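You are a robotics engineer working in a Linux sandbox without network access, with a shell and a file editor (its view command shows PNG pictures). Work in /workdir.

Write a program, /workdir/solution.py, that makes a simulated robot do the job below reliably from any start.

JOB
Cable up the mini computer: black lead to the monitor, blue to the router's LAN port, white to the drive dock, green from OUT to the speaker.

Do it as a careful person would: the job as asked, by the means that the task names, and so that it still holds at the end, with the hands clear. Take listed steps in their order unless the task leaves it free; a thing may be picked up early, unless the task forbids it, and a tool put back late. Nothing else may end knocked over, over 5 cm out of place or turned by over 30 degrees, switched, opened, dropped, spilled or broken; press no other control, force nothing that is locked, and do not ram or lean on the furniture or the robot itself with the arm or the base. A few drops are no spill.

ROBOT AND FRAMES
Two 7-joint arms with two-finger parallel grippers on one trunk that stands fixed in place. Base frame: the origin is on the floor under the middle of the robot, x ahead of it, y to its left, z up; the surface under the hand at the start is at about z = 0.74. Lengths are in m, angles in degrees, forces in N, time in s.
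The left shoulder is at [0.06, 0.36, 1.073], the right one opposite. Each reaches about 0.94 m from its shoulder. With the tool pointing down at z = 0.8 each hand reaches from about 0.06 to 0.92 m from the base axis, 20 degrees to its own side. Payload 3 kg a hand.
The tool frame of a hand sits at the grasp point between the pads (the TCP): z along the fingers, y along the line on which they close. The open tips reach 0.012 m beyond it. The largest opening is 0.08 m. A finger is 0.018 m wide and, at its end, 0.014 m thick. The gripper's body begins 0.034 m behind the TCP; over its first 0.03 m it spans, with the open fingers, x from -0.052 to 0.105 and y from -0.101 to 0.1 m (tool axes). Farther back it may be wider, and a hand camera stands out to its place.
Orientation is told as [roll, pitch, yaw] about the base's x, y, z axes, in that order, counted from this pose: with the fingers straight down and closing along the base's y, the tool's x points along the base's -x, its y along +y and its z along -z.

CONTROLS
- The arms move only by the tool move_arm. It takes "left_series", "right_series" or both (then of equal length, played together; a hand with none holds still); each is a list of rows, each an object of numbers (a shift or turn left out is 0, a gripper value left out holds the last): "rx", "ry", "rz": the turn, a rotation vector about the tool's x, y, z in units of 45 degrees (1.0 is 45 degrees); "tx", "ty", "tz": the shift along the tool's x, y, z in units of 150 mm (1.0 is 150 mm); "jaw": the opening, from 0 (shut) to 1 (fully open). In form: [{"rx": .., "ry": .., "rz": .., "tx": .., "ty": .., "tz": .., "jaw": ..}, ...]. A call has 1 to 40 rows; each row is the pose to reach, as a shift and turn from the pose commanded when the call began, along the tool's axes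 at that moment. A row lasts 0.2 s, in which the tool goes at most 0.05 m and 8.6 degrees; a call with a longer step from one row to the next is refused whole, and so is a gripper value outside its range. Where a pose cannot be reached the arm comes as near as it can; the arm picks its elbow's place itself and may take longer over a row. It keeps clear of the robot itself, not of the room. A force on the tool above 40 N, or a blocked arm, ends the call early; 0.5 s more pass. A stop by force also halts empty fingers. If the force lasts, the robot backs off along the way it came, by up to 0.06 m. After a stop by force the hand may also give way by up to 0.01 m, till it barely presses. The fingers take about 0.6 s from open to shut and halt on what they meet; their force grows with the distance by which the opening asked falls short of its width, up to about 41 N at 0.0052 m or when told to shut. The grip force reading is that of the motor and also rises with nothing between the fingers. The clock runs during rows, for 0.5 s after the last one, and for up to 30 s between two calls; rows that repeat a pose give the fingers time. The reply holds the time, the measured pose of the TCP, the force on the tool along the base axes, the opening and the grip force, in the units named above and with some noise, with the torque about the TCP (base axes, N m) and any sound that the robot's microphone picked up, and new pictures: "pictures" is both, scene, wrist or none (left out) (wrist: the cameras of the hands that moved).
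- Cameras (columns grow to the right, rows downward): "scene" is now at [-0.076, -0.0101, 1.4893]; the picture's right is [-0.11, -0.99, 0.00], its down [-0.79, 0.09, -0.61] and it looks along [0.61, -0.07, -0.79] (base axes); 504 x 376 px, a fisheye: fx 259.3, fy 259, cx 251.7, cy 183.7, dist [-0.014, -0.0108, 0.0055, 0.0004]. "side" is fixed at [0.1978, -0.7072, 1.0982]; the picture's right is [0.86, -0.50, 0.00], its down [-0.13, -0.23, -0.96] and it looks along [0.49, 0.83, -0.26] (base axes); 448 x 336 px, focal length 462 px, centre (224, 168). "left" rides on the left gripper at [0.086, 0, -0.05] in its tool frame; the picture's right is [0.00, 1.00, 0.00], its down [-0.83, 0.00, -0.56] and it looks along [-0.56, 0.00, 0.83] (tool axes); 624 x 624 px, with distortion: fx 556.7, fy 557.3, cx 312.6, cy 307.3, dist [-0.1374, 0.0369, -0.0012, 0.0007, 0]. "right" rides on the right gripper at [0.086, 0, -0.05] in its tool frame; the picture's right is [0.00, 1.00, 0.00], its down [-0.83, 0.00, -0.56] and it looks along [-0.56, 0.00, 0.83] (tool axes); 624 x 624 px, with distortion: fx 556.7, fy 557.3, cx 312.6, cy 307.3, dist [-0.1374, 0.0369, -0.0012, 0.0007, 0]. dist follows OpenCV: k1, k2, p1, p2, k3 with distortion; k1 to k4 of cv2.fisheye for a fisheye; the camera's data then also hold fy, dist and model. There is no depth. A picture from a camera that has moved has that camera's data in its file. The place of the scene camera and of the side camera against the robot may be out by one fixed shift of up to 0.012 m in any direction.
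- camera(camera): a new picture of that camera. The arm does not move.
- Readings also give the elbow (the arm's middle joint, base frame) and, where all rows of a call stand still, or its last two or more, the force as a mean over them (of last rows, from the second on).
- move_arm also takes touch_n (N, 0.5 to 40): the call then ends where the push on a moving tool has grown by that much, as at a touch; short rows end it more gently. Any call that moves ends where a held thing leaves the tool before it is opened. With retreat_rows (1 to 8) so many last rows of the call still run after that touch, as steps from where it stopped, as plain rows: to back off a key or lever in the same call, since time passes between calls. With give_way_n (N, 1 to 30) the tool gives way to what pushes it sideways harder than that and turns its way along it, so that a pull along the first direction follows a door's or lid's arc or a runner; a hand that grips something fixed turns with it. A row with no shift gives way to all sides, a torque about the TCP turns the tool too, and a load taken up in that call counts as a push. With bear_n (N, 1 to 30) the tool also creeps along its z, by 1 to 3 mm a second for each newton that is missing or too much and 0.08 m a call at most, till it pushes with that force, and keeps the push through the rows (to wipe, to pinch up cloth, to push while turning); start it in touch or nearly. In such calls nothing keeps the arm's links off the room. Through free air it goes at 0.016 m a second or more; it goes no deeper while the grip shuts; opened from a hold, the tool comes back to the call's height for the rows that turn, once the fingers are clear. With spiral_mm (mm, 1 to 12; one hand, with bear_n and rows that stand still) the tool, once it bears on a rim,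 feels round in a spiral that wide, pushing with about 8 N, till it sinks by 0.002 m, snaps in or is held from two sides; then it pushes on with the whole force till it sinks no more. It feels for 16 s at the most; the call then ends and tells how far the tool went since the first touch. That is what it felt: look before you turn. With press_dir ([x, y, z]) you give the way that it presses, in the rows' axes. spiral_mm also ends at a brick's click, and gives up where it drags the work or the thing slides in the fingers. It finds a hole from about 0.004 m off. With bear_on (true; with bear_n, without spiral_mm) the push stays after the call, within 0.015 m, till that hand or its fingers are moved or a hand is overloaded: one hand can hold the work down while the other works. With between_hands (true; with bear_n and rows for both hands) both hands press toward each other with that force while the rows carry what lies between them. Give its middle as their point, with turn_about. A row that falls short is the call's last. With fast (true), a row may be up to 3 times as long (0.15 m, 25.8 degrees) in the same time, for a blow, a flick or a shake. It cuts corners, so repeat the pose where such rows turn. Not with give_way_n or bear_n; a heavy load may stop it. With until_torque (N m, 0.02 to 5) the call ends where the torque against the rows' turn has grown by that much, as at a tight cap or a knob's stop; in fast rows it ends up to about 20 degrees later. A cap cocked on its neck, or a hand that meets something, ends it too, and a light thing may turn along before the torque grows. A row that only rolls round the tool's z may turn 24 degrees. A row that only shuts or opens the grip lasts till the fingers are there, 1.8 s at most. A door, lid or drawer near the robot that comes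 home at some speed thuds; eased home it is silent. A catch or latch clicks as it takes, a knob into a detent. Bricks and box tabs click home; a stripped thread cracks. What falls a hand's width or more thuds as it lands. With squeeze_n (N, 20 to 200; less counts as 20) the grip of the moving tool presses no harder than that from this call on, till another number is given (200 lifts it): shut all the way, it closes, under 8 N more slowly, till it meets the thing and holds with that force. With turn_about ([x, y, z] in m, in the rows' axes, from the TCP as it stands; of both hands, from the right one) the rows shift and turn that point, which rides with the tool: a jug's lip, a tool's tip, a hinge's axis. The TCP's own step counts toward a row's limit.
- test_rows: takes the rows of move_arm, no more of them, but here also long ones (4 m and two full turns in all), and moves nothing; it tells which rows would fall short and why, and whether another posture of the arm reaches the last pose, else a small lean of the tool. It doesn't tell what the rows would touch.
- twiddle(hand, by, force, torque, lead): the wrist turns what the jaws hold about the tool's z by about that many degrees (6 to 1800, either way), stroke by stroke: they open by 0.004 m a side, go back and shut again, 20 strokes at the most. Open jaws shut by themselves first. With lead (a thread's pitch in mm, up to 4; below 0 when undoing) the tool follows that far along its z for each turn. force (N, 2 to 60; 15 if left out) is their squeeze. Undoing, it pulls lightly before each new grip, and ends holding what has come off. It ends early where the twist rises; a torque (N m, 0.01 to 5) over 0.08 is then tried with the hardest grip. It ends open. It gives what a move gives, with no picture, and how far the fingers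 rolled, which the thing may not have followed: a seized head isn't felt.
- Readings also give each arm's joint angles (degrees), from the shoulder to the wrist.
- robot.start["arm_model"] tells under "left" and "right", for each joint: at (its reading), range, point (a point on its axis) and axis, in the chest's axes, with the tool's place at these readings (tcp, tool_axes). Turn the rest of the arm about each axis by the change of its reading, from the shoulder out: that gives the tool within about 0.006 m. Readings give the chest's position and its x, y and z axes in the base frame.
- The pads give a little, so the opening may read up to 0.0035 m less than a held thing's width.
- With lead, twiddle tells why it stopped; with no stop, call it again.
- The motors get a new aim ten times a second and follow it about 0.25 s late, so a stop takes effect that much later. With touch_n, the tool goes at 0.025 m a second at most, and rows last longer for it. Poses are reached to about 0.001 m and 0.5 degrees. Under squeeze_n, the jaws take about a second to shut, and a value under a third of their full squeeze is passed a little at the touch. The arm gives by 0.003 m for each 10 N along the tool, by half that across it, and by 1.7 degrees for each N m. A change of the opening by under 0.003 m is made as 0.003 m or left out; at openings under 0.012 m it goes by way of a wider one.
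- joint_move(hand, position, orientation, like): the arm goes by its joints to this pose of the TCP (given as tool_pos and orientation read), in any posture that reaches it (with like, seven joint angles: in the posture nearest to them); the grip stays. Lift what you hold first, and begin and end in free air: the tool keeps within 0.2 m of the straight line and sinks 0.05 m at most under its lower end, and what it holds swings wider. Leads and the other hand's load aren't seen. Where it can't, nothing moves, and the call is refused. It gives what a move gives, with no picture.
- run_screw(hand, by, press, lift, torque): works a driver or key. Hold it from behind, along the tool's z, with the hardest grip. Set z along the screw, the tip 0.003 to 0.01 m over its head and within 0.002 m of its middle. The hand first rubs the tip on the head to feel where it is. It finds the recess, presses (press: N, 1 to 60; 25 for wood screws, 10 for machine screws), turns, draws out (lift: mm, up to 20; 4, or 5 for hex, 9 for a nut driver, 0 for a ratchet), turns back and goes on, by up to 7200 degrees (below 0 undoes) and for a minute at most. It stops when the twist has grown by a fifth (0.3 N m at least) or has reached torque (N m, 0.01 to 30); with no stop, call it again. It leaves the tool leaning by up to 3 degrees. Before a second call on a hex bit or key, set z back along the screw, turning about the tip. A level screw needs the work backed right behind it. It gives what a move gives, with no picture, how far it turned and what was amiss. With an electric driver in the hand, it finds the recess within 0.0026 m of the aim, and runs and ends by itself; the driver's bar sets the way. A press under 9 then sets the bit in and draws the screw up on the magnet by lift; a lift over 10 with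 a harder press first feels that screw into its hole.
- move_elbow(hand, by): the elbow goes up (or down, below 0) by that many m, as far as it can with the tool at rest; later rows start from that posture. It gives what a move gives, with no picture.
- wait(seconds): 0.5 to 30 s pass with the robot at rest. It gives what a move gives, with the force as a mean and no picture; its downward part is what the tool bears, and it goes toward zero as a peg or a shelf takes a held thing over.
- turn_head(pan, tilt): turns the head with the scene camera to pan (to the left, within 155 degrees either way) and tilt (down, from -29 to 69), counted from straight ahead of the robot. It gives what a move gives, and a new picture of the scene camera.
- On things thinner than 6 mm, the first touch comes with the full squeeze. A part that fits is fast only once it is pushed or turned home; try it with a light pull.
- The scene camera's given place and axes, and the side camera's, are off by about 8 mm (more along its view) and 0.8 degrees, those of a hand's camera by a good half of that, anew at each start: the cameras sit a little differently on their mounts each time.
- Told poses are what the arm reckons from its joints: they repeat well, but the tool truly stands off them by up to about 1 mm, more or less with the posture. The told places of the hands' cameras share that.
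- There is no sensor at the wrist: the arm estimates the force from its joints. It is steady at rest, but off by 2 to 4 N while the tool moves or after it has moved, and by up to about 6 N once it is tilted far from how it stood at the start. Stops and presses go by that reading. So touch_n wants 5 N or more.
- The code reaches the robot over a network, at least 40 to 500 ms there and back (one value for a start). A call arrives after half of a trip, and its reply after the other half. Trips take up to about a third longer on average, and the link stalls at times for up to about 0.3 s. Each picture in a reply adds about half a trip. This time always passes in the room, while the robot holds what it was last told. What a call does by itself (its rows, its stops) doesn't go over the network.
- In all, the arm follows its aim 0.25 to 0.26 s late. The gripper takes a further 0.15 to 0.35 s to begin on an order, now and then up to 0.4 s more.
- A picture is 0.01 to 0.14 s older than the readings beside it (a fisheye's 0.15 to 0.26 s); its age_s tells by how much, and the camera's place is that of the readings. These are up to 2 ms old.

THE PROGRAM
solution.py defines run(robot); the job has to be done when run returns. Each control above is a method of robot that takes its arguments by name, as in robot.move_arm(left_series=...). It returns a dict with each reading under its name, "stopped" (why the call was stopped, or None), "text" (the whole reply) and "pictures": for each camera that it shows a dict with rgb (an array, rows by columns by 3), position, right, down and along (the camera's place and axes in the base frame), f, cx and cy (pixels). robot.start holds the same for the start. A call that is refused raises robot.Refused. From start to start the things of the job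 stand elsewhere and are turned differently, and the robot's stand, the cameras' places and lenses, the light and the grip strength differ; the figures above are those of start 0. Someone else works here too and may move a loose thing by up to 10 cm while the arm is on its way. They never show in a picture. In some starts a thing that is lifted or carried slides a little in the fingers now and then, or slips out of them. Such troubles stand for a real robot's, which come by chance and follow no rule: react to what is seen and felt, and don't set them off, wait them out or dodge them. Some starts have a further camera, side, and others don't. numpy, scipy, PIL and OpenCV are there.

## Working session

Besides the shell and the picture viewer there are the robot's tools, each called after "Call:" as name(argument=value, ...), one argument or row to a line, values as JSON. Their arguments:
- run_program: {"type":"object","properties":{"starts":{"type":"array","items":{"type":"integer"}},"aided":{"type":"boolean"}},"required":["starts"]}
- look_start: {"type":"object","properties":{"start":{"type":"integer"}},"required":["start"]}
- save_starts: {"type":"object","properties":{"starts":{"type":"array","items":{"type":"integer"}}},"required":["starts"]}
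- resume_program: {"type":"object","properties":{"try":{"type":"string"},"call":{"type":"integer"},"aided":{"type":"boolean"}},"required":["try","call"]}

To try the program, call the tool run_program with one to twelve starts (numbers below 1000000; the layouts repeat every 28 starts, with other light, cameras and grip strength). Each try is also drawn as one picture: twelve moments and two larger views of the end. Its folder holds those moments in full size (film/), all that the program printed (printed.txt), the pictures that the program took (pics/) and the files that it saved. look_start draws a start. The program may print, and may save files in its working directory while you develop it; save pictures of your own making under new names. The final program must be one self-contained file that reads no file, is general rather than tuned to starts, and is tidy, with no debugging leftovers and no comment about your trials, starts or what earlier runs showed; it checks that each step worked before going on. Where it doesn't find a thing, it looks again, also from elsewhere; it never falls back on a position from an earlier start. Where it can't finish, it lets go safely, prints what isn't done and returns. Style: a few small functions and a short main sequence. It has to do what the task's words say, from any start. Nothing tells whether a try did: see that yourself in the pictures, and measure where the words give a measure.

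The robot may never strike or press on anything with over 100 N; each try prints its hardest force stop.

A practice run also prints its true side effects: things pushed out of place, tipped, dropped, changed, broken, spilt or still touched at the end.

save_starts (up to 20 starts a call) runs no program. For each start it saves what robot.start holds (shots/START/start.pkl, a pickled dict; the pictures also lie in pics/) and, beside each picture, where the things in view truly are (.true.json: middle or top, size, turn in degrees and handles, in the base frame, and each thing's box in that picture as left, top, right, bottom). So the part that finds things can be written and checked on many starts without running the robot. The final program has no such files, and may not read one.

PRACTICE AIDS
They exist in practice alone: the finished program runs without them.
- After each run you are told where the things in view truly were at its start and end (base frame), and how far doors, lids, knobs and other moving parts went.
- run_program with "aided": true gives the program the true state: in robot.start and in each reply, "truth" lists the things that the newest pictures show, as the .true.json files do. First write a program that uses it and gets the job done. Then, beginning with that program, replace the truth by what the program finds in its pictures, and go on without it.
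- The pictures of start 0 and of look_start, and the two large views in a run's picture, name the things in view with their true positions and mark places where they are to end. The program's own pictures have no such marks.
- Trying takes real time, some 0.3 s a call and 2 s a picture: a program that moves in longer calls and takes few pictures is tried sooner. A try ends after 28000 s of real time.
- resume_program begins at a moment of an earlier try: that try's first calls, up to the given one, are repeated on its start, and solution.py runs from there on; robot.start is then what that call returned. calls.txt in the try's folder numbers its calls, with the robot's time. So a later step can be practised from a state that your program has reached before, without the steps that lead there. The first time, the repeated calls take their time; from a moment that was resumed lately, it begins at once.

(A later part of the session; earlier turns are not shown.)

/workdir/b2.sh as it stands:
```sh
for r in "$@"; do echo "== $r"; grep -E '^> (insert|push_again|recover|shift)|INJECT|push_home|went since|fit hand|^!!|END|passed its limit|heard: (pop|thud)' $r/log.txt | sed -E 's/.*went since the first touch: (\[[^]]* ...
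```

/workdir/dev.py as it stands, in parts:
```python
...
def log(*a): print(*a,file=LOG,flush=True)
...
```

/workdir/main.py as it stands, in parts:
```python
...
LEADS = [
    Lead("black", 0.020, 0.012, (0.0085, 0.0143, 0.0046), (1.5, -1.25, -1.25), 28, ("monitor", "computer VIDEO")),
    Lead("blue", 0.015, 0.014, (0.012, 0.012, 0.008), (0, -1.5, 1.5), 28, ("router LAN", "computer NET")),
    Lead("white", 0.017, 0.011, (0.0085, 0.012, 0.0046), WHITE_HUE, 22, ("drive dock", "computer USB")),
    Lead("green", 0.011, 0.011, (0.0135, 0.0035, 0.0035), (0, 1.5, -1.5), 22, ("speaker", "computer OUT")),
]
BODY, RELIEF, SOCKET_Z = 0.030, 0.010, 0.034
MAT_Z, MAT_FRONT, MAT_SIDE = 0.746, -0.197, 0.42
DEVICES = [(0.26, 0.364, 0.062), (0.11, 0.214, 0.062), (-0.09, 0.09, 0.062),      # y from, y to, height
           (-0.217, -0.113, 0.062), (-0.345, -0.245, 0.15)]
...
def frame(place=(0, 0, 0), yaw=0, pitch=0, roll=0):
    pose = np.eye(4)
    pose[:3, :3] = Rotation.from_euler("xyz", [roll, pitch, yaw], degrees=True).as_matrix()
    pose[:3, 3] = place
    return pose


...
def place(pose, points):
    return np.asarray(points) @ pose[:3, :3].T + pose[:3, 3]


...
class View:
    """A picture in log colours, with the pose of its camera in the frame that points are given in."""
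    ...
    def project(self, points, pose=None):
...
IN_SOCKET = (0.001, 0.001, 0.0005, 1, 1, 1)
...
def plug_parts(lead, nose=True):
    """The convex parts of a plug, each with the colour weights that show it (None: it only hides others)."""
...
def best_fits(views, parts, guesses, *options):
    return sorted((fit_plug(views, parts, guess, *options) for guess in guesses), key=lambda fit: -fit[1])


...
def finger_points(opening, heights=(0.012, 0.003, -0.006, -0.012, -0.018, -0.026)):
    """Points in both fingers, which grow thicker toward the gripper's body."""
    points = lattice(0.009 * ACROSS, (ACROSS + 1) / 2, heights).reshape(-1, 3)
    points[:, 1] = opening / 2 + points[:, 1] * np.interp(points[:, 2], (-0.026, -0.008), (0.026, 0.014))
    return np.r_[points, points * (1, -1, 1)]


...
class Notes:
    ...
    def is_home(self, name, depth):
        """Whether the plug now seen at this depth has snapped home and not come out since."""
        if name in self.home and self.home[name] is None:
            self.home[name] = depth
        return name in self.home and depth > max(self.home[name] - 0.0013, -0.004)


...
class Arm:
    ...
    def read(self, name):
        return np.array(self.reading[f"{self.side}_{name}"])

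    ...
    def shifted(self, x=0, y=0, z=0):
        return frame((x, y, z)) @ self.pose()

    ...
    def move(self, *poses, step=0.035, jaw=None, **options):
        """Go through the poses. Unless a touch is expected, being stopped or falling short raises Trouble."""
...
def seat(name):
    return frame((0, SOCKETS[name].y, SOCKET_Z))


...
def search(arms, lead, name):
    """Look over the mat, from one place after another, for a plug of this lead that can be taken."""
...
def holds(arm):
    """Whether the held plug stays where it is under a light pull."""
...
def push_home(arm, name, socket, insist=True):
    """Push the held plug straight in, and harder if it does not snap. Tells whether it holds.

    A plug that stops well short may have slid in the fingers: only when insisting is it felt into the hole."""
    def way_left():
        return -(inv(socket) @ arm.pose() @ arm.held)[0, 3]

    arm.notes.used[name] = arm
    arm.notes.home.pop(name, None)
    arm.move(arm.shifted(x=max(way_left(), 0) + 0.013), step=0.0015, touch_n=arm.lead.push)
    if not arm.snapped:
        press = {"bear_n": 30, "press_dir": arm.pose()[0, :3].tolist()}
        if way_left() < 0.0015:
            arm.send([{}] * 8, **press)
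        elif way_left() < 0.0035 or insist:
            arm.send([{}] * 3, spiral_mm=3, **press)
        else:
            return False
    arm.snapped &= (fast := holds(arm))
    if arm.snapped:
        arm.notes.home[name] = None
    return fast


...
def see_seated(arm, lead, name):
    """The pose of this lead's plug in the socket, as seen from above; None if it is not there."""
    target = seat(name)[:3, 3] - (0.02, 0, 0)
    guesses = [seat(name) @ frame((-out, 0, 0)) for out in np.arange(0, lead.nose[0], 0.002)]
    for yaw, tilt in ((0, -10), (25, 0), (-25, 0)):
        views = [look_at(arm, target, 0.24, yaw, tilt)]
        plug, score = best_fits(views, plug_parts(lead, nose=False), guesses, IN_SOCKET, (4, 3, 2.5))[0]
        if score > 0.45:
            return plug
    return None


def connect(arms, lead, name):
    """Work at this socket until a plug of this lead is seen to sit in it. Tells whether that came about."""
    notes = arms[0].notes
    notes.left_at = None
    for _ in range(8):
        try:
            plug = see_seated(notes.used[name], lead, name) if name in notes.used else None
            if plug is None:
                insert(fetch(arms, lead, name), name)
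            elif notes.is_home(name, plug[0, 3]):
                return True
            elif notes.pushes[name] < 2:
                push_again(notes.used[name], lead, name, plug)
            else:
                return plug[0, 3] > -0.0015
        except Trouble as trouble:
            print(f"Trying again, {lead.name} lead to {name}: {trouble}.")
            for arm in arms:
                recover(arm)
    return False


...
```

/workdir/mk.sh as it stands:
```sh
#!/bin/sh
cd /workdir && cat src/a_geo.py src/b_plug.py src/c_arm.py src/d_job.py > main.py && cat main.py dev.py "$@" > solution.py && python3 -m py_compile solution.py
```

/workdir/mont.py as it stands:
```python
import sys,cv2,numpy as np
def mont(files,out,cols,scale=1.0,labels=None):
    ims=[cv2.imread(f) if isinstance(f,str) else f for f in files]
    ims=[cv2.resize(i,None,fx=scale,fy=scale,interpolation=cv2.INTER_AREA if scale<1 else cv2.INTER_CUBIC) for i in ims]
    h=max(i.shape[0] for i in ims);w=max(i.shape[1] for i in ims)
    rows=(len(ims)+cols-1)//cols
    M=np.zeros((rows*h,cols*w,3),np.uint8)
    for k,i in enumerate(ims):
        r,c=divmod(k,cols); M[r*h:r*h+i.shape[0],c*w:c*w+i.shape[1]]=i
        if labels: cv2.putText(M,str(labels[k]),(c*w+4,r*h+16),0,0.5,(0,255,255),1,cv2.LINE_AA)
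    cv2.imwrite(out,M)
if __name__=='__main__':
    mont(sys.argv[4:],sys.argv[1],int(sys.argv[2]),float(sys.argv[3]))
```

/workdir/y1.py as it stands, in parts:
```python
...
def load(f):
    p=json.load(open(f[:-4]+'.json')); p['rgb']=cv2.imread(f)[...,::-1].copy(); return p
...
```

Call:
resume_program(
  try="041_start8427",
  call=120,
  aided=true,
)

```text
start 8427: the program ran to its end; ended at 188 s after 16 calls; force stops 0; side effects: cab blue lead a is still touched; picture: runs/044_start8427/film.png
truly, at the start (base frame, m): black lead middle [0.686, 0.308, 0.749]; black plug middle [0.701, 0.163, 0.752], turned 177.0 degrees; black plug middle [0.659, 0.165, 0.752], turned 177.0 degrees; blue lead middle [0.61, 0.312, 0.749]; blue plug middle [0.625, 0.165, 0.753], turned 177.0 degrees; blue plug middle [0.583, 0.167, 0.753], turned 177.0 degrees; white lead middle [0.59, -0.138, 0.748]; white plug middle [0.618, 0.006, 0.751], turned -3.0 degrees; white plug middle [0.576, 0.008, 0.751], turned -3.0 degrees; green lead middle [0.666, -0.141, 0.748]; green plug middle [0.694, 0.005, 0.751], turned -3.0 degrees; green plug middle [0.652, 0.007, 0.751], turned -3.0 degrees; speaker middle [0.793, -0.217, 0.821], turned -93.0 degrees; door lever middle [0.389, 0.622, 1.021], turned to -0.0 degrees (shut 0.0, open 40.0); drive dock middle [0.799, -0.087, 0.807], turned -93.0 degrees; teal job board middle [0.718, 0.082, 0.766], turned -93.0 degrees
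truly, at the end (base frame, m): black lead middle [0.656, 0.278, 0.762]; black plug middle [0.748, 0.147, 0.78], turned -95.0 degrees; blue lead middle [0.611, 0.3, 0.752]; blue plug middle [0.75, 0.22, 0.779], turned -93.0 degrees; blue plug middle [0.582, 0.164, 0.753], turned -170.0 degrees; white lead middle [0.59, -0.138, 0.748]; white plug middle [0.617, 0.006, 0.751], turned -2.0 degrees; white plug middle [0.576, 0.008, 0.751], turned -2.0 degrees; green lead middle [0.666, -0.141, 0.748]; green plug middle [0.694, 0.005, 0.751], turned -2.0 degrees; green plug middle [0.652, 0.007, 0.751], turned -2.0 degrees; router middle [0.813, 0.239, 0.816], turned -93.0 degrees; teal job board middle [0.718, 0.082, 0.766], turned -93.0 degrees; mini computer middle [0.806, 0.078, 0.777], turned -93.0 degrees; small monitor middle [0.82, 0.39, 0.837], turned -93.0 degrees; drive dock middle [0.799, -0.087, 0.807], turned -93.0 degrees
truly, parts that move: door lever turns from 0 (shut) to 40 (open) degrees: -0 at the start, -0 to -0 on the way, -0 at the end
t: 178.8
left_tool_pos: [0.7409, 0.2212, 0.7869]
left_orientation: [-1.3, -14.3, -2.6]
left_contact_force: [3.4, 1.0, 0.8]
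left_torque: [0.01, 0.18, -0.05]
left_finger_gap: 0.0141
left_gripper_force: 37.7
left_joint angles: [19.5, 44.6, -7.7, 102.5, 11.3, 19.3, 1.7]
left_elbow: [0.3279, 0.277, 1.2409]
right_tool_pos: [0.4802, -0.42, 1.0999]
right_orientation: [0.1, 0.1, 0.0]
right_contact_force: [2.6, 1.5, -1.3]
right_torque: [-0.21, 0.24, -0.04]
right_finger_gap: 0.08
right_gripper_force: 0.1
right_joint angles: [13.1, -24.1, -19.3, 137.8, -8.4, 65.4, -1.1]
right_elbow: [0.0101, -0.3998, 1.393]
left joints allow a turn about the tool's z of: [260.0, -140.0]
chest position: [0.0003, 0.0001, 1.0732]
chest axes: [[1.0, 0.0, 0.0], [0.0, 1.0, 0.0], [0.0, 0.0, 1.0]]
head pan, tilt: [-2.6, 37.0]
heard: snap
stopped in row 14 (left hand): the force on the tool changed by as much as was asked; the commanded pose now lies on the row's line, as far along as the tool got
start (-21.0 140.5 40.9 | -1.3 -14.3 -0.1) F [3.4 1.1 0.8] ['heard: snap', "stopped in row 14 (left hand): the force on the tool changed by as much as was asked; the commanded pose now lies on the row's line, as far along as the tool got"] [array([ -8.9, 140.9,  33. ]), array([-177.2,   76.5,    7. ])]
pull (-23.4 140.3 40.6 | -1.3 -15.1 0.1) F [ 8.6  1.3 -0.1] [] [array([-10.9, 140.8,  33. ]), array([-177.2,   76.5,    7. ])]
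back (-22.7 140.2 40.5 | -1.3 -15.0 0.1) F [3.6 1.7 0.8] [] [array([-10.8, 139.8,  33. ]), array([-177.2,   76.5,    7. ])]
push 20 (-19.8 139.6 40.9 | -1.2 -14.3 0.1) F [-4.3  0.6  3.3] ["stopped in row 8 (left hand): the force on the tool changed by as much as was asked; the commanded pose now lies on the row's line, as far along as the tool got"] [array([ -7.8, 139.9,  33. ]), array([-177.2,   76.5,    7. ])]
pull (-20.7 139.7 40.7 | -1.2 -14.6 0.1) F [5.6 0.  0.9] [] [array([ -8.8, 139.9,  33. ]), array([-177.2,   76.5,    7. ])]
pull (-22.1 140.0 40.9 | -1.3 -15.0 0.1) F [ 7.8 -0.5  0.3] [] [array([ -9.8, 139.8,  33. ]), array([-177.2,   76.5,    7. ])]
pull (-24.4 139.9 40.7 | -1.3 -15.0 0.1) F [ 7.7 -0.4  0.2] [] [array([-11.8, 139.7,  33. ]), array([-177.2,   76.5,    7. ])]
back (-23.9 139.9 40.7 | -1.2 -14.7 0.1) F [ 4.2 -0.2 -0.5] [] [array([-11.8, 139.7,  33. ]), array([-177.2,   76.5,    7. ])]
```

```bash
cd /workdir && python3 - <<'EOF'
from mont import mont
fs=[f'runs/042_start8402/seat_{n}.jpg' for n in ('222','235','283','347','360','398')]
mont(fs,'v/seat_m.png',3,0.9,[f[-7:-4] for f in fs])
EOF
ls runs/*/seat_*.jpg | wc -l; grep -c . src/d_job.py; grep -n "def holds" -A 14 src/d_job.py
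```

```text
1115
271
178:def holds(arm):
179-    """Whether the held plug stays where it is under a light pull."""
180-    start = arm.pose()
181-    for pull in (0.0035, *[0.0015] * 8):
182-        arm.move(arm.shifted(x=-pull), step=0.002, touch_n=15)
183-        if start[0, 3] - arm.pose()[0, 3] > 0.003:
184-            return False
185-        if arm.read("contact_force") @ arm.board[:3, 0] > 2.5:
186-            break
187-    arm.move(arm.shifted(x=0.002))
188-    return True
189-
190-
191-def push_home(arm, name, socket, insist=True):
192-    """Push the held plug straight in, and harder if it does not snap. Tells whether it holds.
```

View /workdir/v/seat_m.png

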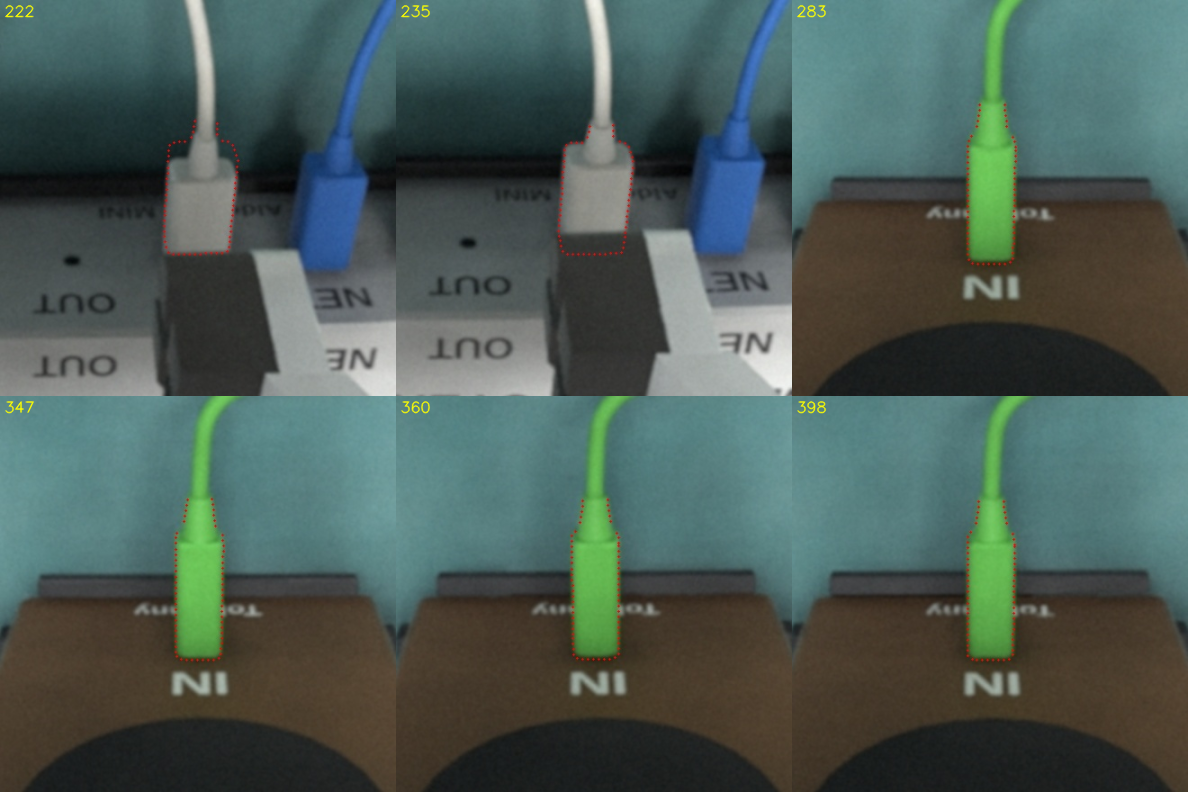

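```bash
cd /workdir && grep -E '#(281|282|283|344|346|347|359|360|397|398) ' runs/042_start8402/log.txt | cut -c1-200; cat > y2.py <<'EOF'
import sys,glob,json,pickle,re,os,numpy as np,cv2
from multiprocessing import Pool
from main import *
def cases():
    out=[]
    for run in sorted(glob.glob('runs/0[2-4]*_start*')):
        if not os.path.exists(run+'/log.txt'): continue
        L=open(run+'/log.txt').read().split('\n'); name=None; js=None
        for i,l in enumerate(L):
            m=re.match(r'> connect (\w+) (.*)',l)
            if m: lead,name=m.groups()
            m=re.match(r'  fit seat #(\d+)',l)
            if m and name and 'see_seated' in L[i+1] and 'False' not in L[i+1]:
                t=re.search(r'TRUE tip ([-\d.]+) of ([\d.]+) \(.* face ([-\d.]+)',L[i+1])
                if not t: continue
                f=f'{run}/survey_{int(m.group(1)):03d}.pkl'
                if not os.path.exists(f): continue
                if js is None: js={j:json.load(open(j)) for j in glob.glob(run+'/pics/*.json') if not j.endswith('true.json')}
                p=pickle.load(open(f,'rb'))[0]
                c=[j for j,d in js.items() if d.get('position')==list(p['position']) and d.get('along')==list(p['along']) and d.get('age_s')==p.get('age_s')]
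                if c: out.append((f,c[0][:-5]+'.png',lead,name,float(t.group(1))-float(t.group(2)),float(t.group(3))))
    return out
def work(c):
    f,png,lead,name,tip,face=c
    p,cam,mount,held,board,pose=pickle.load(open(f,'rb')); p['rgb']=cv2.imread(png)[...,::-1].copy()
    lead=[l for l in LEADS if l.name==lead][0]; v=View(p,cam)
    g=[seat(name)@frame((-o,0,0)) for o in np.arange(0,lead.nose[0],0.002)]
    fingers=[place(pose,x) for x in np.split(finger_points(0.03),2)]
    a=best_fits([v],plug_parts(lead,nose=False),g,IN_SOCKET,(4,3,2.5))[0]
    b=best_fits([v],plug_parts(lead,nose=False),g,IN_SOCKET,(4,3,2.5),fingers)[0]
    row=v.project(seat(name)[:3,3]+(0,0,lead.height/2))[1]; tiprow=v.project(np.concatenate(fingers))[:,1].min()
    return (*c,a[0][0,3]*1000,a[1],b[0][0,3]*1000,b[1],tiprow-row,p['age_s'])
if __name__=='__main__':
    C=cases(); print(len(C))
    with Pool(os.cpu_count()) as P: R=P.map(work,C)
    pickle.dump(R,open('y2.pkl','wb'))
EOF
OMP_NUM_THREADS=1 timeout 560 python3 y2.py; nproc
```

```text
   #281 t=506 r 3 (-55.2 -294.9 96.6 | -1.4 -29.6 0.2) F [ 0.8 -0.5 -2.2] gap 30.9    j [ 35 -20 118  12]
   #282 t=509 r 11 (-40.8 -299.4 177.3 | -0.4 10.1 0.1) F [-2.  -0.4  0.5] gap 30.9    j [ 25 -18  82   5]
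  fit seat #283 change (-0.4 -0.4 0.4 | 0.1 -0.1 -0.4) score 0.92 (first 0.89 of 7)
   #344 t=628 r 8 (-100.7 -47.9 176.8 | -0.1 10.0 -0.0) F [-1.7 -1.9 -0.3] gap 30.2    j [31  1 66 31]
   #346 t=631 r 12 (-40.8 -300.5 176.7 | -0.1 10.1 -0.0) F [-0.7 -0.3 -0.7] gap 30.2    j [16 -5 83 10]
  fit seat #347 change (-1.9 -0.4 0.7 | 0.1 -0.3 -0.4) score 0.97 (first 0.95 of 7)
   #359 t=662 r 11 (-40.9 -300.1 177.2 | 0.1 10.2 -0.2) F [-2.  -0.9  0.7] gap 30.2    j [14 -3 82 11]
  fit seat #360 change (0.5 -0.3 0.3 | 0.1 -0.1 -0.1) score 0.88 (first 0.88 of 7)
   #397 t=731 r 12 (-39.5 -299.9 177.5 | 0.1 10.1 0.1) F [-1.2  0.2 -0.1] gap 30.4    j [15 -4 82 10]
  fit seat #398 change (1.6 0.3 0.4 | 0.1 -0.2 -0.3) score 0.97 (first 0.97 of 7)
551
2
```

```bash
cd /workdir && cat > y3.py <<'EOF'
import pickle,numpy as np
R=pickle.load(open('y2.pkl','rb'))
R=[r for r in R if abs(r[4])<8]
for name in dict.fromkeys(r[3] for r in R):
    S=[r for r in R if r[3]==name]
    tru=np.array([r[4]+r[5] for r in S]); a=np.array([r[6] for r in S]); b=np.array([r[8] for r in S]); m=np.array([r[10] for r in S])
    home=np.array([r[4]>-1.6 for r in S])
    print('%-15s n %3d  old err %.1f+-%.1f [%.1f %.1f]  new err %.1f+-%.1f [%.1f %.1f] home depth min old %.1f new %.1f; score min %.2f %.2f; margin min %.0f'%(name,len(S),(a-tru).mean(),(a-tru).std(),(a-tru).min(),(a-tru).max(),(b-tru).mean(),(b-tru).std(),(b-tru).min(),(b-tru).max(),a[home].min(),b[home].min(),min(r[7] for r in S),min(r[9] for r in S),m.min()))
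print()
for r in R:
    if r[10]<5 or min(r[6],r[8])<-1.2: print(r[0][5:-4],r[3],'true %.1f face %.1f old %.1f (%.2f) new %.1f (%.2f) margin %.0f age %.2f'%r[4:])
EOF
python3 y3.py
```

```text
monitor         n  68  old err -0.4+-0.6 [-2.1 1.0]  new err -0.4+-0.6 [-2.1 1.0] home depth min old -1.2 new -1.2; score min 0.50 0.50; margin min 81
computer VIDEO  n  69  old err -0.7+-0.6 [-2.5 0.6]  new err -0.7+-0.6 [-2.5 0.6] home depth min old -1.0 new -1.0; score min 0.87 0.87; margin min 82
router LAN      n  69  old err -1.5+-0.6 [-3.3 -0.3]  new err -1.5+-0.6 [-3.3 -0.3] home depth min old -2.2 new -2.2; score min 0.87 0.87; margin min 84
computer NET    n  69  old err -1.6+-0.6 [-3.3 -0.4]  new err -1.6+-0.6 [-3.3 -0.4] home depth min old -0.7 new -0.7; score min 0.94 0.94; margin min 59
drive dock      n  68  old err -1.1+-0.5 [-2.6 0.1]  new err -1.1+-0.5 [-2.6 0.1] home depth min old -1.4 new -1.4; score min 0.99 0.99; margin min -26
computer USB    n  74  old err -1.4+-1.5 [-9.3 -0.0]  new err -1.2+-0.6 [-3.0 -0.0] home depth min old -6.7 new -1.4; score min 0.73 0.93; margin min -20
speaker         n  68  old err -0.5+-0.6 [-2.6 0.6]  new err -0.5+-0.6 [-2.6 0.6] home depth min old -1.9 new -1.9; score min 0.80 0.80; margin min 45
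computer OUT    n  66  old err -1.2+-0.6 [-2.7 0.3]  new err -1.2+-0.6 [-2.7 0.3] home depth min old -1.3 new -1.3; score min 0.94 0.94; margin min 27

021_start1011/survey_268 drive dock true 1.0 face 0.4 old -0.5 (1.00) new -0.5 (1.00) margin 4 age 0.04
021_start1014/survey_335 computer USB true 0.0 face 1.7 old 1.3 (1.00) new 1.3 (1.00) margin 2 age 0.12
021_start1014/survey_458 computer USB true 0.0 face 1.7 old 1.0 (1.00) new 1.0 (1.00) margin 3 age 0.11
021_start1014/survey_476 computer USB true 0.0 face 1.7 old 0.7 (1.00) new 0.7 (1.00) margin 1 age 0.11
021_start1017/survey_301 computer USB true 0.0 face 0.5 old -0.2 (1.00) new -0.2 (1.00) margin -14 age 0.09
021_start1017/survey_391 computer USB true -1.0 face 1.5 old -0.0 (1.00) new -0.1 (1.00) margin -14 age 0.09
021_start1017/survey_396 computer OUT true -0.2 face 1.5 old -1.3 (0.97) new -1.3 (0.97) margin 51 age 0.07
021_start1018/survey_443 drive dock true 1.0 face -0.9 old -1.2 (1.00) new -1.2 (1.00) margin 112 age 0.04
021_start1022/survey_189 monitor true 1.0 face -1.2 old -1.2 (0.67) new -1.2 (0.67) margin 96 age 0.08
021_start1022/survey_270 router LAN true 0.9 face 0.2 old -2.2 (1.00) new -2.2 (1.00) margin 94 age 0.09
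021_start1022/survey_363 computer USB true -0.1 face 1.8 old 0.4 (1.00) new 0.4 (1.00) margin -2 age 0.09
021_start1022/survey_445 router LAN true 0.9 face 0.2 old -1.5 (1.00) new -1.5 (1.00) margin 95 age 0.07
021_start1022/survey_452 computer USB true -0.1 face 1.8 old -1.3 (0.98) new -1.3 (0.98) margin -3 age 0.07
021_start1022/survey_464 computer USB true -0.1 face 1.8 old -0.1 (1.00) new -0.1 (1.00) margin -6 age 0.07
021_start1022/survey_476 computer USB true -0.1 face 1.8 old 0.7 (1.00) new 0.7 (1.00) margin -4 age 0.08
021_start1022/survey_494 computer USB true -0.1 face 1.8 old 0.7 (1.00) new 0.7 (1.00) margin -4 age 0.08
022_start1018/survey_423 drive dock true 1.0 face -0.9 old -1.3 (1.00) new -1.3 (1.00) margin 118 age 0.02
022_start1020/survey_171 router LAN true 0.6 face -0.2 old -1.4 (1.00) new -1.4 (1.00) margin 110 age 0.05
022_start3009/survey_153 computer VIDEO true -3.4 face 1.3 old -3.9 (0.92) new -3.9 (0.92) margin 100 age 0.03
024_start3101/survey_396 drive dock true 0.9 face -0.2 old -1.4 (0.99) new -1.4 (0.99) margin 113 age 0.01
024_start3111/survey_189 drive dock true 1.0 face 0.7 old -0.1 (1.00) new -0.1 (1.00) margin -25 age 0.03
024_start3111/survey_379 drive dock true 1.0 face 0.7 old -0.1 (1.00) new -0.1 (1.00) margin -26 age 0.01
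024_start3116/survey_304 computer USB true 0.0 face 0.5 old -1.2 (1.00) new -1.2 (1.00) margin 46 age 0.03
024_start3131/survey_202 router LAN true -5.7 face 0.7 old -7.4 (1.00) new -7.4 (1.00) margin 122 age 0.03
024_start3131/survey_214 router LAN true 0.3 face -0.3 old -1.7 (1.00) new -1.7 (1.00) margin 122 age 0.04
032_start7001/survey_316 computer USB true -0.2 face 1.0 old -1.3 (1.00) new -1.3 (1.00) margin 71 age 0.04
034_start5024/survey_156 computer NET true -5.4 face -0.1 old -7.3 (1.00) new -7.3 (1.00) margin 61 age 0.03
034_start7001/survey_277 drive dock true -0.4 face -0.1 old -1.4 (1.00) new -1.4 (1.00) margin 161 age 0.04
034_start7001/survey_402 drive dock true -0.3 face -0.1 old -1.3 (1.00) new -1.3 (1.00) margin 161 age 0.03
034_start7007/survey_265 computer USB true -0.1 face 1.4 old 0.4 (1.00) new 0.4 (1.00) margin -10 age 0.03
034_start7007/survey_358 computer USB true -0.1 face 0.4 old -1.4 (0.98) new -1.4 (0.98) margin -9 age 0.05
034_start7007/survey_371 computer USB true -0.1 face 1.4 old -0.3 (1.00) new -0.2 (1.00) margin -10 age 0.04
034_start7007/survey_384 computer USB true 0.9 face 1.4 old 0.6 (1.00) new 0.6 (1.00) margin -12 age 0.04
034_start7007/survey_404 computer USB true 0.9 face 1.4 old 0.7 (1.00) new 0.7 (1.00) margin -7 age 0.03
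042_start8402/survey_222 computer USB true -1.0 face 1.6 old -5.0 (0.79) new -0.7 (1.00) margin -19 age 0.02
042_start8402/survey_235 computer USB true -1.0 face 1.6 old 0.3 (0.75) new 0.3 (1.00) margin -20 age 0.03
042_start8402/survey_252 computer USB true 0.0 face 1.6 old -5.9 (0.77) new -1.0 (1.00) margin -18 age 0.04
042_start8402/survey_345 computer USB true 0.0 face 1.6 old -5.3 (0.77) new -0.8 (0.93) margin -19 age 0.02
042_start8402/survey_347 speaker true 0.5 face 0.2 old -1.9 (0.97) new -1.9 (0.97) margin 87 age 0.03
042_start8402/survey_396 computer USB true 1.0 face 1.6 old -6.7 (0.73) new -0.2 (0.95) margin -20 age 0.04
```

```bash
cd /workdir && python3 - <<'EOF'
def sub(f,a,b):
    s=open(f).read(); assert s.count(a)==1,(f,a,s.count(a)); open(f,'w').write(s.replace(a,b))
d='src/d_job.py'
sub(d,'''    """Whether the held plug stays where it is under a light pull."""''',
      '''    """Whether the held plug stays in under a light pull. As that may draw it out a little, it is pushed back."""''')
sub(d,'''    arm.move(arm.shifted(x=0.002))
    return True''','''    arm.move(arm.shifted(x=0.011), step=0.0015, touch_n=22)
    return True''')
sub(d,'''    arm.snapped &= (fast := holds(arm))
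    if arm.snapped:
''','''    fast = holds(arm)
    if fast and arm.snapped:
''')
sub(d,'''        plug, score = best_fits(views, plug_parts(lead, nose=False), guesses, IN_SOCKET, (4, 3, 2.5))[0]
''','''        fingers = np.split(place(arm.pose(), finger_points(0.03)), 2)
        plug, score = best_fits(views, plug_parts(lead, nose=False), guesses, IN_SOCKET, (4, 3, 2.5), fingers)[0]
''')
sub(d,'return plug[0, 3] > -0.0015','return plug[0, 3] > SEATED')
sub('src/c_arm.py','max(self.home[name] - 0.0013, -0.004)','max(self.home[name] - 0.0013, SEATED)')
sub('src/a_geo.py','''BODY, RELIEF, SOCKET_Z = 0.030, 0.010, 0.034
''','''BODY, RELIEF, SOCKET_Z = 0.030, 0.010, 0.034
SEATED = -0.0015                              # a plug whose body looks further out than this is not home
''')
EOF
./mk.sh && diff old/main_041.py main.py
```

```text
43a44
> SEATED = -0.0015                              # a plug whose body looks further out than this is not home
491c492
<         return name in self.home and depth > max(self.home[name] - 0.0013, -0.004)
---
>         return name in self.home and depth > max(self.home[name] - 0.0013, SEATED)
950c951
<     """Whether the held plug stays where it is under a light pull."""
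---
>     """Whether the held plug stays in under a light pull. As that may draw it out a little, it is pushed back."""
958c959
<     arm.move(arm.shifted(x=0.002))
---
>     arm.move(arm.shifted(x=0.011), step=0.0015, touch_n=22)
980,981c981,982
<     arm.snapped &= (fast := holds(arm))
<     if arm.snapped:
---
>     fast = holds(arm)
>     if fast and arm.snapped:
1041c1042,1043
<         plug, score = best_fits(views, plug_parts(lead, nose=False), guesses, IN_SOCKET, (4, 3, 2.5))[0]
---
>         fingers = np.split(place(arm.pose(), finger_points(0.03)), 2)
>         plug, score = best_fits(views, plug_parts(lead, nose=False), guesses, IN_SOCKET, (4, 3, 2.5), fingers)[0]
1061c1063
<                 return plug[0, 3] > -0.0015
---
>                 return plug[0, 3] > SEATED
```

Call:
run_program(
  starts=[8402,8427],
  aided=true,
)

```text
start 8402: the program ran to its end; ended at 597 s after 323 calls; force stops 0; side effects: none; picture: runs/045_start8402/film.png
truly, at the start (base frame, m): black lead middle [0.702, 0.307, 0.749]; black plug middle [0.72, 0.162, 0.752], turned 179.0 degrees; black plug middle [0.678, 0.163, 0.752], turned 179.0 degrees; blue lead middle [0.626, 0.309, 0.749]; blue plug middle [0.644, 0.162, 0.753], turned 179.0 degrees; blue plug middle [0.602, 0.163, 0.753], turned 179.0 degrees; white lead middle [0.615, -0.141, 0.748]; white plug middle [0.64, 0.003, 0.751], turned -1.0 degrees; white plug middle [0.598, 0.004, 0.751], turned -1.0 degrees; green lead middle [0.691, -0.142, 0.748]; green plug middle [0.716, 0.004, 0.751], turned -1.0 degrees; green plug middle [0.674, 0.005, 0.751], turned -1.0 degrees; door lever middle [0.389, 0.622, 1.021], turned to -0.0 degrees (shut 0.0, open 40.0); speaker middle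 [0.82, -0.216, 0.821], turned -91.0 degrees; drive dock middle [0.823, -0.086, 0.807], turned -91.0 degrees
truly, at the end (base frame, m): black lead middle [0.663, 0.272, 0.761]; black plug middle [0.769, 0.147, 0.78], turned -92.0 degrees; black plug middle [0.775, 0.393, 0.78], turned -91.0 degrees; blue lead middle [0.631, 0.189, 0.758]; blue plug middle [0.773, 0.22, 0.78], turned -91.0 degrees; blue plug middle [0.77, 0.113, 0.78], turned -92.0 degrees; white lead middle [0.631, -0.022, 0.759]; white plug middle [0.763, -0.084, 0.78], turned -91.0 degrees; white plug middle [0.767, 0.079, 0.78], turned -91.0 degrees; green lead middle [0.671, -0.087, 0.765]; green plug middle [0.769, 0.045, 0.78], turned -91.0 degrees; green plug middle [0.763, -0.214, 0.78], turned -92.0 degrees; door lever middle [0.389, 0.622, 1.021], turned to -0.0 degrees (shut 0.0, open 40.0)
truly, parts that move: door lever turns from 0 (shut) to 40 (open) degrees: -0 at the start, -0 to -0 on the way, -0 at the end
All four leads are plugged in at both ends.

start 8427: the program ran to its end; ended at 517 s after 322 calls; force stops 0; side effects: none; picture: runs/045_start8427/film.png
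truly, at the start (base frame, m): black lead middle [0.686, 0.308, 0.749]; black plug middle [0.701, 0.163, 0.752], turned 177.0 degrees; black plug middle [0.659, 0.165, 0.752], turned 177.0 degrees; blue lead middle [0.61, 0.312, 0.749]; blue plug middle [0.625, 0.165, 0.753], turned 177.0 degrees; blue plug middle [0.583, 0.167, 0.753], turned 177.0 degrees; white lead middle [0.59, -0.138, 0.748]; white plug middle [0.618, 0.006, 0.751], turned -3.0 degrees; white plug middle [0.576, 0.008, 0.751], turned -3.0 degrees; green lead middle [0.666, -0.141, 0.748]; green plug middle [0.694, 0.005, 0.751], turned -3.0 degrees; green plug middle [0.652, 0.007, 0.751], turned -3.0 degrees; speaker middle [0.793, -0.217, 0.821], turned -93.0 degrees; door lever middle [0.389, 0.622, 1.021], turned to -0.0 degrees (shut 0.0, open 40.0); drive dock middle [0.799, -0.087, 0.807], turned -93.0 degrees; teal job board middle [0.718, 0.082, 0.766], turned -93.0 degrees
truly, at the end (base frame, m): black lead middle [0.646, 0.274, 0.761]; black plug middle [0.749, 0.147, 0.78], turned -93.0 degrees; black plug middle [0.76, 0.392, 0.78], turned -92.0 degrees; blue lead middle [0.613, 0.192, 0.758]; blue plug middle [0.755, 0.22, 0.78], turned -92.0 degrees; blue plug middle [0.75, 0.112, 0.78], turned -93.0 degrees; white lead middle [0.609, -0.018, 0.759]; white plug middle [0.739, -0.084, 0.78], turned -93.0 degrees; white plug middle [0.747, 0.079, 0.78], turned -92.0 degrees; green lead middle [0.648, -0.085, 0.763]; green plug middle [0.748, 0.045, 0.78], turned -93.0 degrees; green plug middle [0.736, -0.214, 0.78], turned -93.0 degrees; door lever middle [0.389, 0.622, 1.021], turned to -0.0 degrees (shut 0.0, open 40.0)
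truly, parts that move: door lever turns from 0 (shut) to 40 (open) degrees: -0 at the start, -0 to -0 on the way, -0 at the end
All four leads are plugged in at both ends.
```

```bash
cd /workdir; sh b2.sh runs/045_*; for r in runs/045_*; do echo == $r; grep -E 'see_seated' $r/log.txt | sed -E "s/.*see_seated \('\(([-0-9.]+) .*TRUE tip ([-0-9. of]+) \(.*/\1 [\2]/" | tr '\n' ';'; echo; done; grep -B3 -A3 push_home runs/045_start8427/log.txt | cut -c1-130
```

```text
== runs/045_start8402

> insert left monitor fit( 0.4 -0.0 0.2 s0.83) =>SNAP True 1.7
> insert left computer VIDEO fit( 2.5 -0.7 0.0 s0.81) =>SNAP True 2.5
> insert left router LAN fit( -0.0 0.4 -0.0 s0.89) =>SNAP True 1.8
> insert left computer NET fit( 0.1 -0.2 -0.0 s0.83) =>SNAP True 1.6
> insert right drive dock fit( -0.5 0.2 0.1 s1.00) =>SNAP True -0.3
> insert right computer USB fit( 1.0 0.2 0.0 s1.00) =>SNAP True -0.4
> insert right speaker fit( -2.5 -0.1 0.2 s0.98) =>SNAP True 2.0
> shift right
> insert left computer OUT fit( 1.7 -0.1 0.1 s1.00) =>SNAP True 1.9
END real 723 s
== runs/045_start8427

> insert left monitor fit( 1.9 -1.0 0.1 s0.84) =>SNAP True 1.0
> insert left computer VIDEO fit( 7.6 -10.1 -1.1 s0.96) =>SNAP True 1.0
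> insert left router LAN fit( -0.2 0.2 -0.0 s0.95) =>SNAP True -0.1
> insert left computer NET fit( 0.5 0.1 -0.1 s0.88) =>SNAP True -0.2
> insert right drive dock fit( -0.2 -0.6 0.4 s1.00) =>SNAP True 0.3
> insert right computer USB fit( -0.0 -0.5 0.3 s0.99) =>SNAP True -0.1
> insert right speaker fit( -4.0 -4.5 0.3 s0.97) =>SNAP True 1.8
> shift right
> insert right computer OUT fit( -1.3 0.9 0.0 s0.90) =>SNAP True -1.4
END real 667 s
== runs/045_start8402
0.5 [8.5 of 8.5];0.7 [9.8 of 8.5];0.4 [13.0 of 12.0];0.1 [13.7 of 12.0];0.9 [8.5 of 8.5];0.1 [8.5 of 8.5];2.0 [14.0 of 13.5];1.1 [13.9 of 13.5];0.4 [9.5 of 8.5];0.8 [8.8 of 8.5];0.4 [13.0 of 12.0];0.3 [12.7 of 12.0];1.2 [8.5 of 8.5];-0.4 [8.5 of 8.5];1.8 [14.0 of 13.5];0.4 [13.9 of 13.5];
== runs/045_start8427
1.5 [9.5 of 8.5];1.3 [8.6 of 8.5];1.1 [13.4 of 12.0];1.1 [13.1 of 12.0];1.0 [9.4 of 8.5];1.0 [8.5 of 8.5];1.6 [13.9 of 13.5];0.8 [14.6 of 13.5];1.5 [8.5 of 8.5];1.7 [8.6 of 8.5];1.4 [13.4 of 12.0];1.2 [13.1 of 12.0];0.9 [8.4 of 8.5];1.1 [9.5 of 8.5];1.7 [13.9 of 13.5];1.2 [14.6 of 13.5];
   #57 t=83 l 18 (-19.0 311.7 45.2 | 3.0 -13.7 -0.5) F [-2.5 -0.7  0.1] gap 19.2 28 TOUCH ['heard: snap'] j [ 10 -12 103 -16]
   #58 t=84 l 3 (-19.3 311.9 44.9 | 3.0 -14.4 -1.0) F [ 6.3 -0.5 -1.7] gap 19.2 15   j [ 10 -12 104 -17]
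   #59 t=86 l 9 (-19.0 311.8 45.3 | 2.9 -13.6 -0.7) F [-0.2 -0.5 -0.2] gap 19.2 22 TOUCH  j [ 10 -12 103 -16]
  = push_home (True, 'SNAP', '(1.0 0.3 0.2 | -0.3 0.4 0.2)')
   #60 t=88 l 3 (-18.8 311.7 44.3 | 2.9 -13.6 -0.6) F [ 0.8 -0.6  0.1] gap 24.0    j [ 10 -12 103 -16]
   #61 t=89 l 3 (-24.3 311.1 66.2 | 2.9 -13.6 -0.7) F [-1.3  0.8 -1.1] gap 24.0    j [ 11 -13 105 -16]
   #62 t=90 l 3 (-39.0 311.0 96.4 | 2.9 -13.6 -0.7) F [ 0.1 -0.4 -0.3] gap 39.0    j [ 12 -14 110 -15]
--
   #88 t=132 l 18 (-17.8 66.2 49.5 | -1.3 -4.4 0.1) F [-4.2  0.3  0.9] gap 18.9 28 TOUCH ['heard: snap'] j [ 30 -14  89   5]
   #89 t=133 l 3 (-18.6 66.4 49.2 | -1.8 -5.1 0.1) F [ 6.4 -0.8 -1.1] gap 18.9 15   j [ 29 -14  91   5]
   #90 t=135 l 9 (-17.9 66.5 49.3 | -1.6 -4.6 0.1) F [-0.   0.1  1.1] gap 18.9 22 TOUCH  j [ 29 -14  90   5]
  = push_home (True, 'SNAP', '(1.0 -0.1 -0.1 | -0.1 0.3 -0.1)')
   #91 t=137 l 3 (-16.7 66.5 49.3 | -1.6 -4.6 0.1) F [0.1 0.2 1.2] gap 23.7    j [ 29 -14  89   5]
   #92 t=138 l 3 (-18.8 66.5 70.6 | -1.6 -4.6 0.1) F [-0.1 -0.5  0. ] gap 23.7    j [ 30 -14  91   5]
   #93 t=139 l 3 (-34.3 66.6 100.8 | -1.7 -4.8 0.1) F [0.5 0.1 0.5] gap 38.7    j [ 31 -15  96   6]
--
   #119 t=182 l 20 (-18.9 140.2 44.1 | 0.2 -14.9 -0.0) F [-5.5  1.4  2.3] gap 14.1 28 TOUCH ['heard: snap'] j [ 32 -21 101  -9]
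   #120 t=183 l 3 (-20.2 140.3 43.8 | 0.2 -15.0 -0.0) F [ 4.9  0.4 -0.6] gap 14.1 15   j [ 32 -21 102  -9]
   #121 t=185 l 9 (-18.9 139.9 43.8 | 0.2 -15.0 -0.0) F [-1.6  0.9  2. ] gap 14.1 22 TOUCH  j [ 32 -21 101  -9]
  = push_home (True, 'SNAP', '(-0.1 -0.2 0.2 | -0.1 0.2 0.0)')
   #122 t=187 l 3 (-17.9 140.0 42.8 | 0.2 -14.9 -0.0) F [0.5 0.4 0.8] gap 18.2    j [ 32 -21 101  -8]
   #123 t=188 l 3 (-24.1 139.6 64.8 | 0.2 -14.9 -0.0) F [ 0.3  0.2 -0.3] gap 18.2    j [ 34 -22 104  -8]
   #124 t=189 l 3 (-39.5 139.9 94.0 | 0.2 -14.9 -0.0) F [ 0.2 -0.5 -0.5] gap 33.0    j [ 36 -24 108  -7]
--
   #151 t=234 l 20 (-18.5 32.1 42.7 | -0.7 -14.6 0.1) F [-3.   1.2  2.7] gap 14.1 28 TOUCH ['heard: snap'] j [ 29 -10  95  16]
   #152 t=235 l 3 (-18.9 32.2 42.4 | -0.7 -15.2 0.1) F [ 7.9 -0.6 -0.7] gap 14.1 15   j [ 29 -10  96  16]
   #153 t=237 l 9 (-18.5 32.0 42.7 | -0.5 -14.6 0.1) F [-0.8  0.7  1.7] gap 14.1 22 TOUCH  j [ 29 -10  95  16]
  = push_home (True, 'SNAP', '(-0.2 -0.3 0.3 | 0.0 0.5 -0.1)')
   #154 t=239 l 3 (-18.5 32.0 42.7 | -0.5 -14.6 0.1) F [0.1 0.1 0.6] gap 18.2    j [ 29 -10  95  16]
   #155 t=240 l 3 (-23.7 32.6 63.5 | -0.5 -14.6 0.1) F [-0.6 -1.3 -0.2] gap 18.2    j [ 30 -10  98  16]
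   #156 t=241 l 3 (-38.7 32.1 93.5 | -0.5 -14.7 0.1) F [ 0.5 -0.6  0.2] gap 33.3    j [ 31 -11 102  17]
--
   #184 t=291 r 18 (-19.3 -164.8 43.8 | 0.1 -14.0 -0.4) F [-1.2  0.7 -0.5] gap 16.0 22 TOUCH ['heard: snap'] j [ 33 -11  94  26]
   #185 t=292 r 3 (-20.5 -165.3 43.6 | 0.1 -14.7 -0.4) F [ 6.2  2.4 -2.1] gap 16.0 15   j [ 34 -12  94  27]
   #186 t=294 r 9 (-19.7 -164.8 43.9 | -0.2 -14.0 -0.4) F [-0.1  1.2 -1. ] gap 16.0 22 TOUCH  j [ 33 -11  94  27]
  = push_home (True, 'SNAP', '(0.3 0.5 0.1 | -0.4 0.4 -0.0)')
   #187 t=296 r 3 (-18.6 -165.0 43.9 | 0.3 -14.5 -0.5) F [ 1.3  2.4 -1.6] gap 19.8    j [ 33 -11  94  26]
   #188 t=297 r 3 (-24.7 -165.3 65.3 | 0.3 -14.5 -0.5) F [ 2.5  1.5 -1.7] gap 19.8    j [ 34 -12  96  27]
   #189 t=298 r 3 (-39.5 -164.8 95.3 | 0.0 -14.2 -0.4) F [ 3.9  0.9 -2. ] gap 34.9    j [ 36 -13 100  28]
--
   #215 t=338 r 18 (-19.1 -1.8 44.9 | -0.5 -14.1 -0.3) F [-1.1 -0.2  0.2] gap 16.0 22 TOUCH ['heard: snap'] j [ 43 -14  61  38]
   #216 t=340 r 3 (-20.1 -2.2 44.6 | -0.0 -14.8 0.1) F [ 7.5  3.1 -1.3] gap 16.0 15   j [ 43 -14  63  38]
   #217 t=342 r 9 (-19.2 -1.8 45.0 | -0.4 -14.1 0.0) F [-0.9  0.6 -0.7] gap 16.0 22 TOUCH  j [ 43 -14  61  38]
  = push_home (True, 'SNAP', '(-0.1 0.4 0.2 | -0.4 0.4 0.2)')
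   #218 t=343 r 3 (-18.4 -2.3 44.3 | -0.4 -14.7 0.0) F [2.3 0.7 1.2] gap 19.8    j [ 43 -14  62  38]
   #219 t=344 r 3 (-24.2 -1.4 65.9 | -0.3 -14.7 0.0) F [ 0.9  2.  -2.7] gap 19.8    j [ 44 -14  65  38]
   #220 t=346 r 3 (-39.0 -2.0 95.5 | -0.2 -14.4 0.0) F [ 2.8  0.7 -1.1] gap 34.9    j [ 45 -15  72  38]
--
   #246 t=389 r 21 (-28.1 -295.0 47.3 | -1.2 -25.1 0.6) F [-0.3  2.3 -1.6] gap 9.6 22 TOUCH ['heard: snap'] j [ 35 -19 113   0]
   #247 t=390 r 3 (-29.1 -295.0 46.9 | -1.0 -25.5 0.3) F [ 6.2  2.4 -3.3] gap 9.6 15   j [ 35 -19 113   1]
   #248 t=392 r 9 (-27.8 -294.8 47.5 | -1.2 -24.8 0.4) F [ 0.1  1.7 -2.4] gap 9.6 22 TOUCH  j [ 35 -19 113   1]
  = push_home (True, 'SNAP', '(1.8 -0.0 -0.3 | -0.1 0.7 -0.2)')
   #249 t=394 r 3 (-27.8 -294.9 47.5 | -1.2 -24.8 0.4) F [ 0.8  1.4 -1.9] gap 15.7    j [ 35 -19 113   1]
   #250 t=395 r 3 (-36.9 -294.5 66.6 | -1.2 -24.8 0.3) F [ 2.4  1.1 -1.1] gap 15.7    j [ 37 -21 116   1]
   #251 t=396 r 3 (-51.7 -294.7 96.6 | -1.2 -24.8 0.3) F [ 2.4  2.8 -2.1] gap 30.7    j [ 41 -24 120   2]
--
   #293 t=471 r 21 (-20.0 -35.9 44.1 | -0.4 -15.2 -0.1) F [0.1 2.7 0.8] gap 9.9 22 TOUCH ['heard: snap'] j [ 43 -15  72  35]
   #294 t=472 r 3 (-20.2 -36.2 43.8 | 0.3 -16.0 -0.2) F [ 8.9  4.4 -0.7] gap 9.9 15   j [ 43 -15  73  35]
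   #295 t=474 r 9 (-19.9 -36.1 44.1 | -0.3 -15.2 0.0) F [ 0.6  1.2 -0.3] gap 9.9 22 TOUCH  j [ 43 -15  72  35]
  = push_home (True, 'SNAP', '(-1.4 0.0 0.4 | -0.6 0.7 -0.0)')
   #296 t=476 r 3 (-18.9 -35.8 43.5 | -0.3 -15.2 0.0) F [ 0.1  2.2 -1. ] gap 16.0    j [ 43 -15  72  35]
   #297 t=477 r 3 (-25.3 -36.0 64.2 | -0.3 -15.2 0.0) F [ 1.8  3.9 -1.8] gap 16.0    j [ 44 -16  75  35]
   #298 t=478 r 3 (-40.3 -36.1 94.8 | -0.2 -15.2 0.0) F [ 3.2  1.4 -1.9] gap 31.0    j [ 46 -16  81  36]
```

```bash
cd /workdir && cp main.py solution.py && cp main.py old/main_046.py && md5sum solution.py && python3 -m pyflakes solution.py 2>&1 | head; grep -nE 'open\(|pickle|truth|print\(' solution.py
```

```text
21d742958ef62b554b7f04f358aa2710  solution.py
python3.13: No module named pyflakes
1065:            print(f"Trying again, {lead.name} lead to {name}: {trouble}.")
1085:        print(f"Not done: no lead is plugged in, as {trouble}.")
1096:    print(f"Not done: {', '.join(missing)}." if missing else "All four leads are plugged in at both ends.")
```

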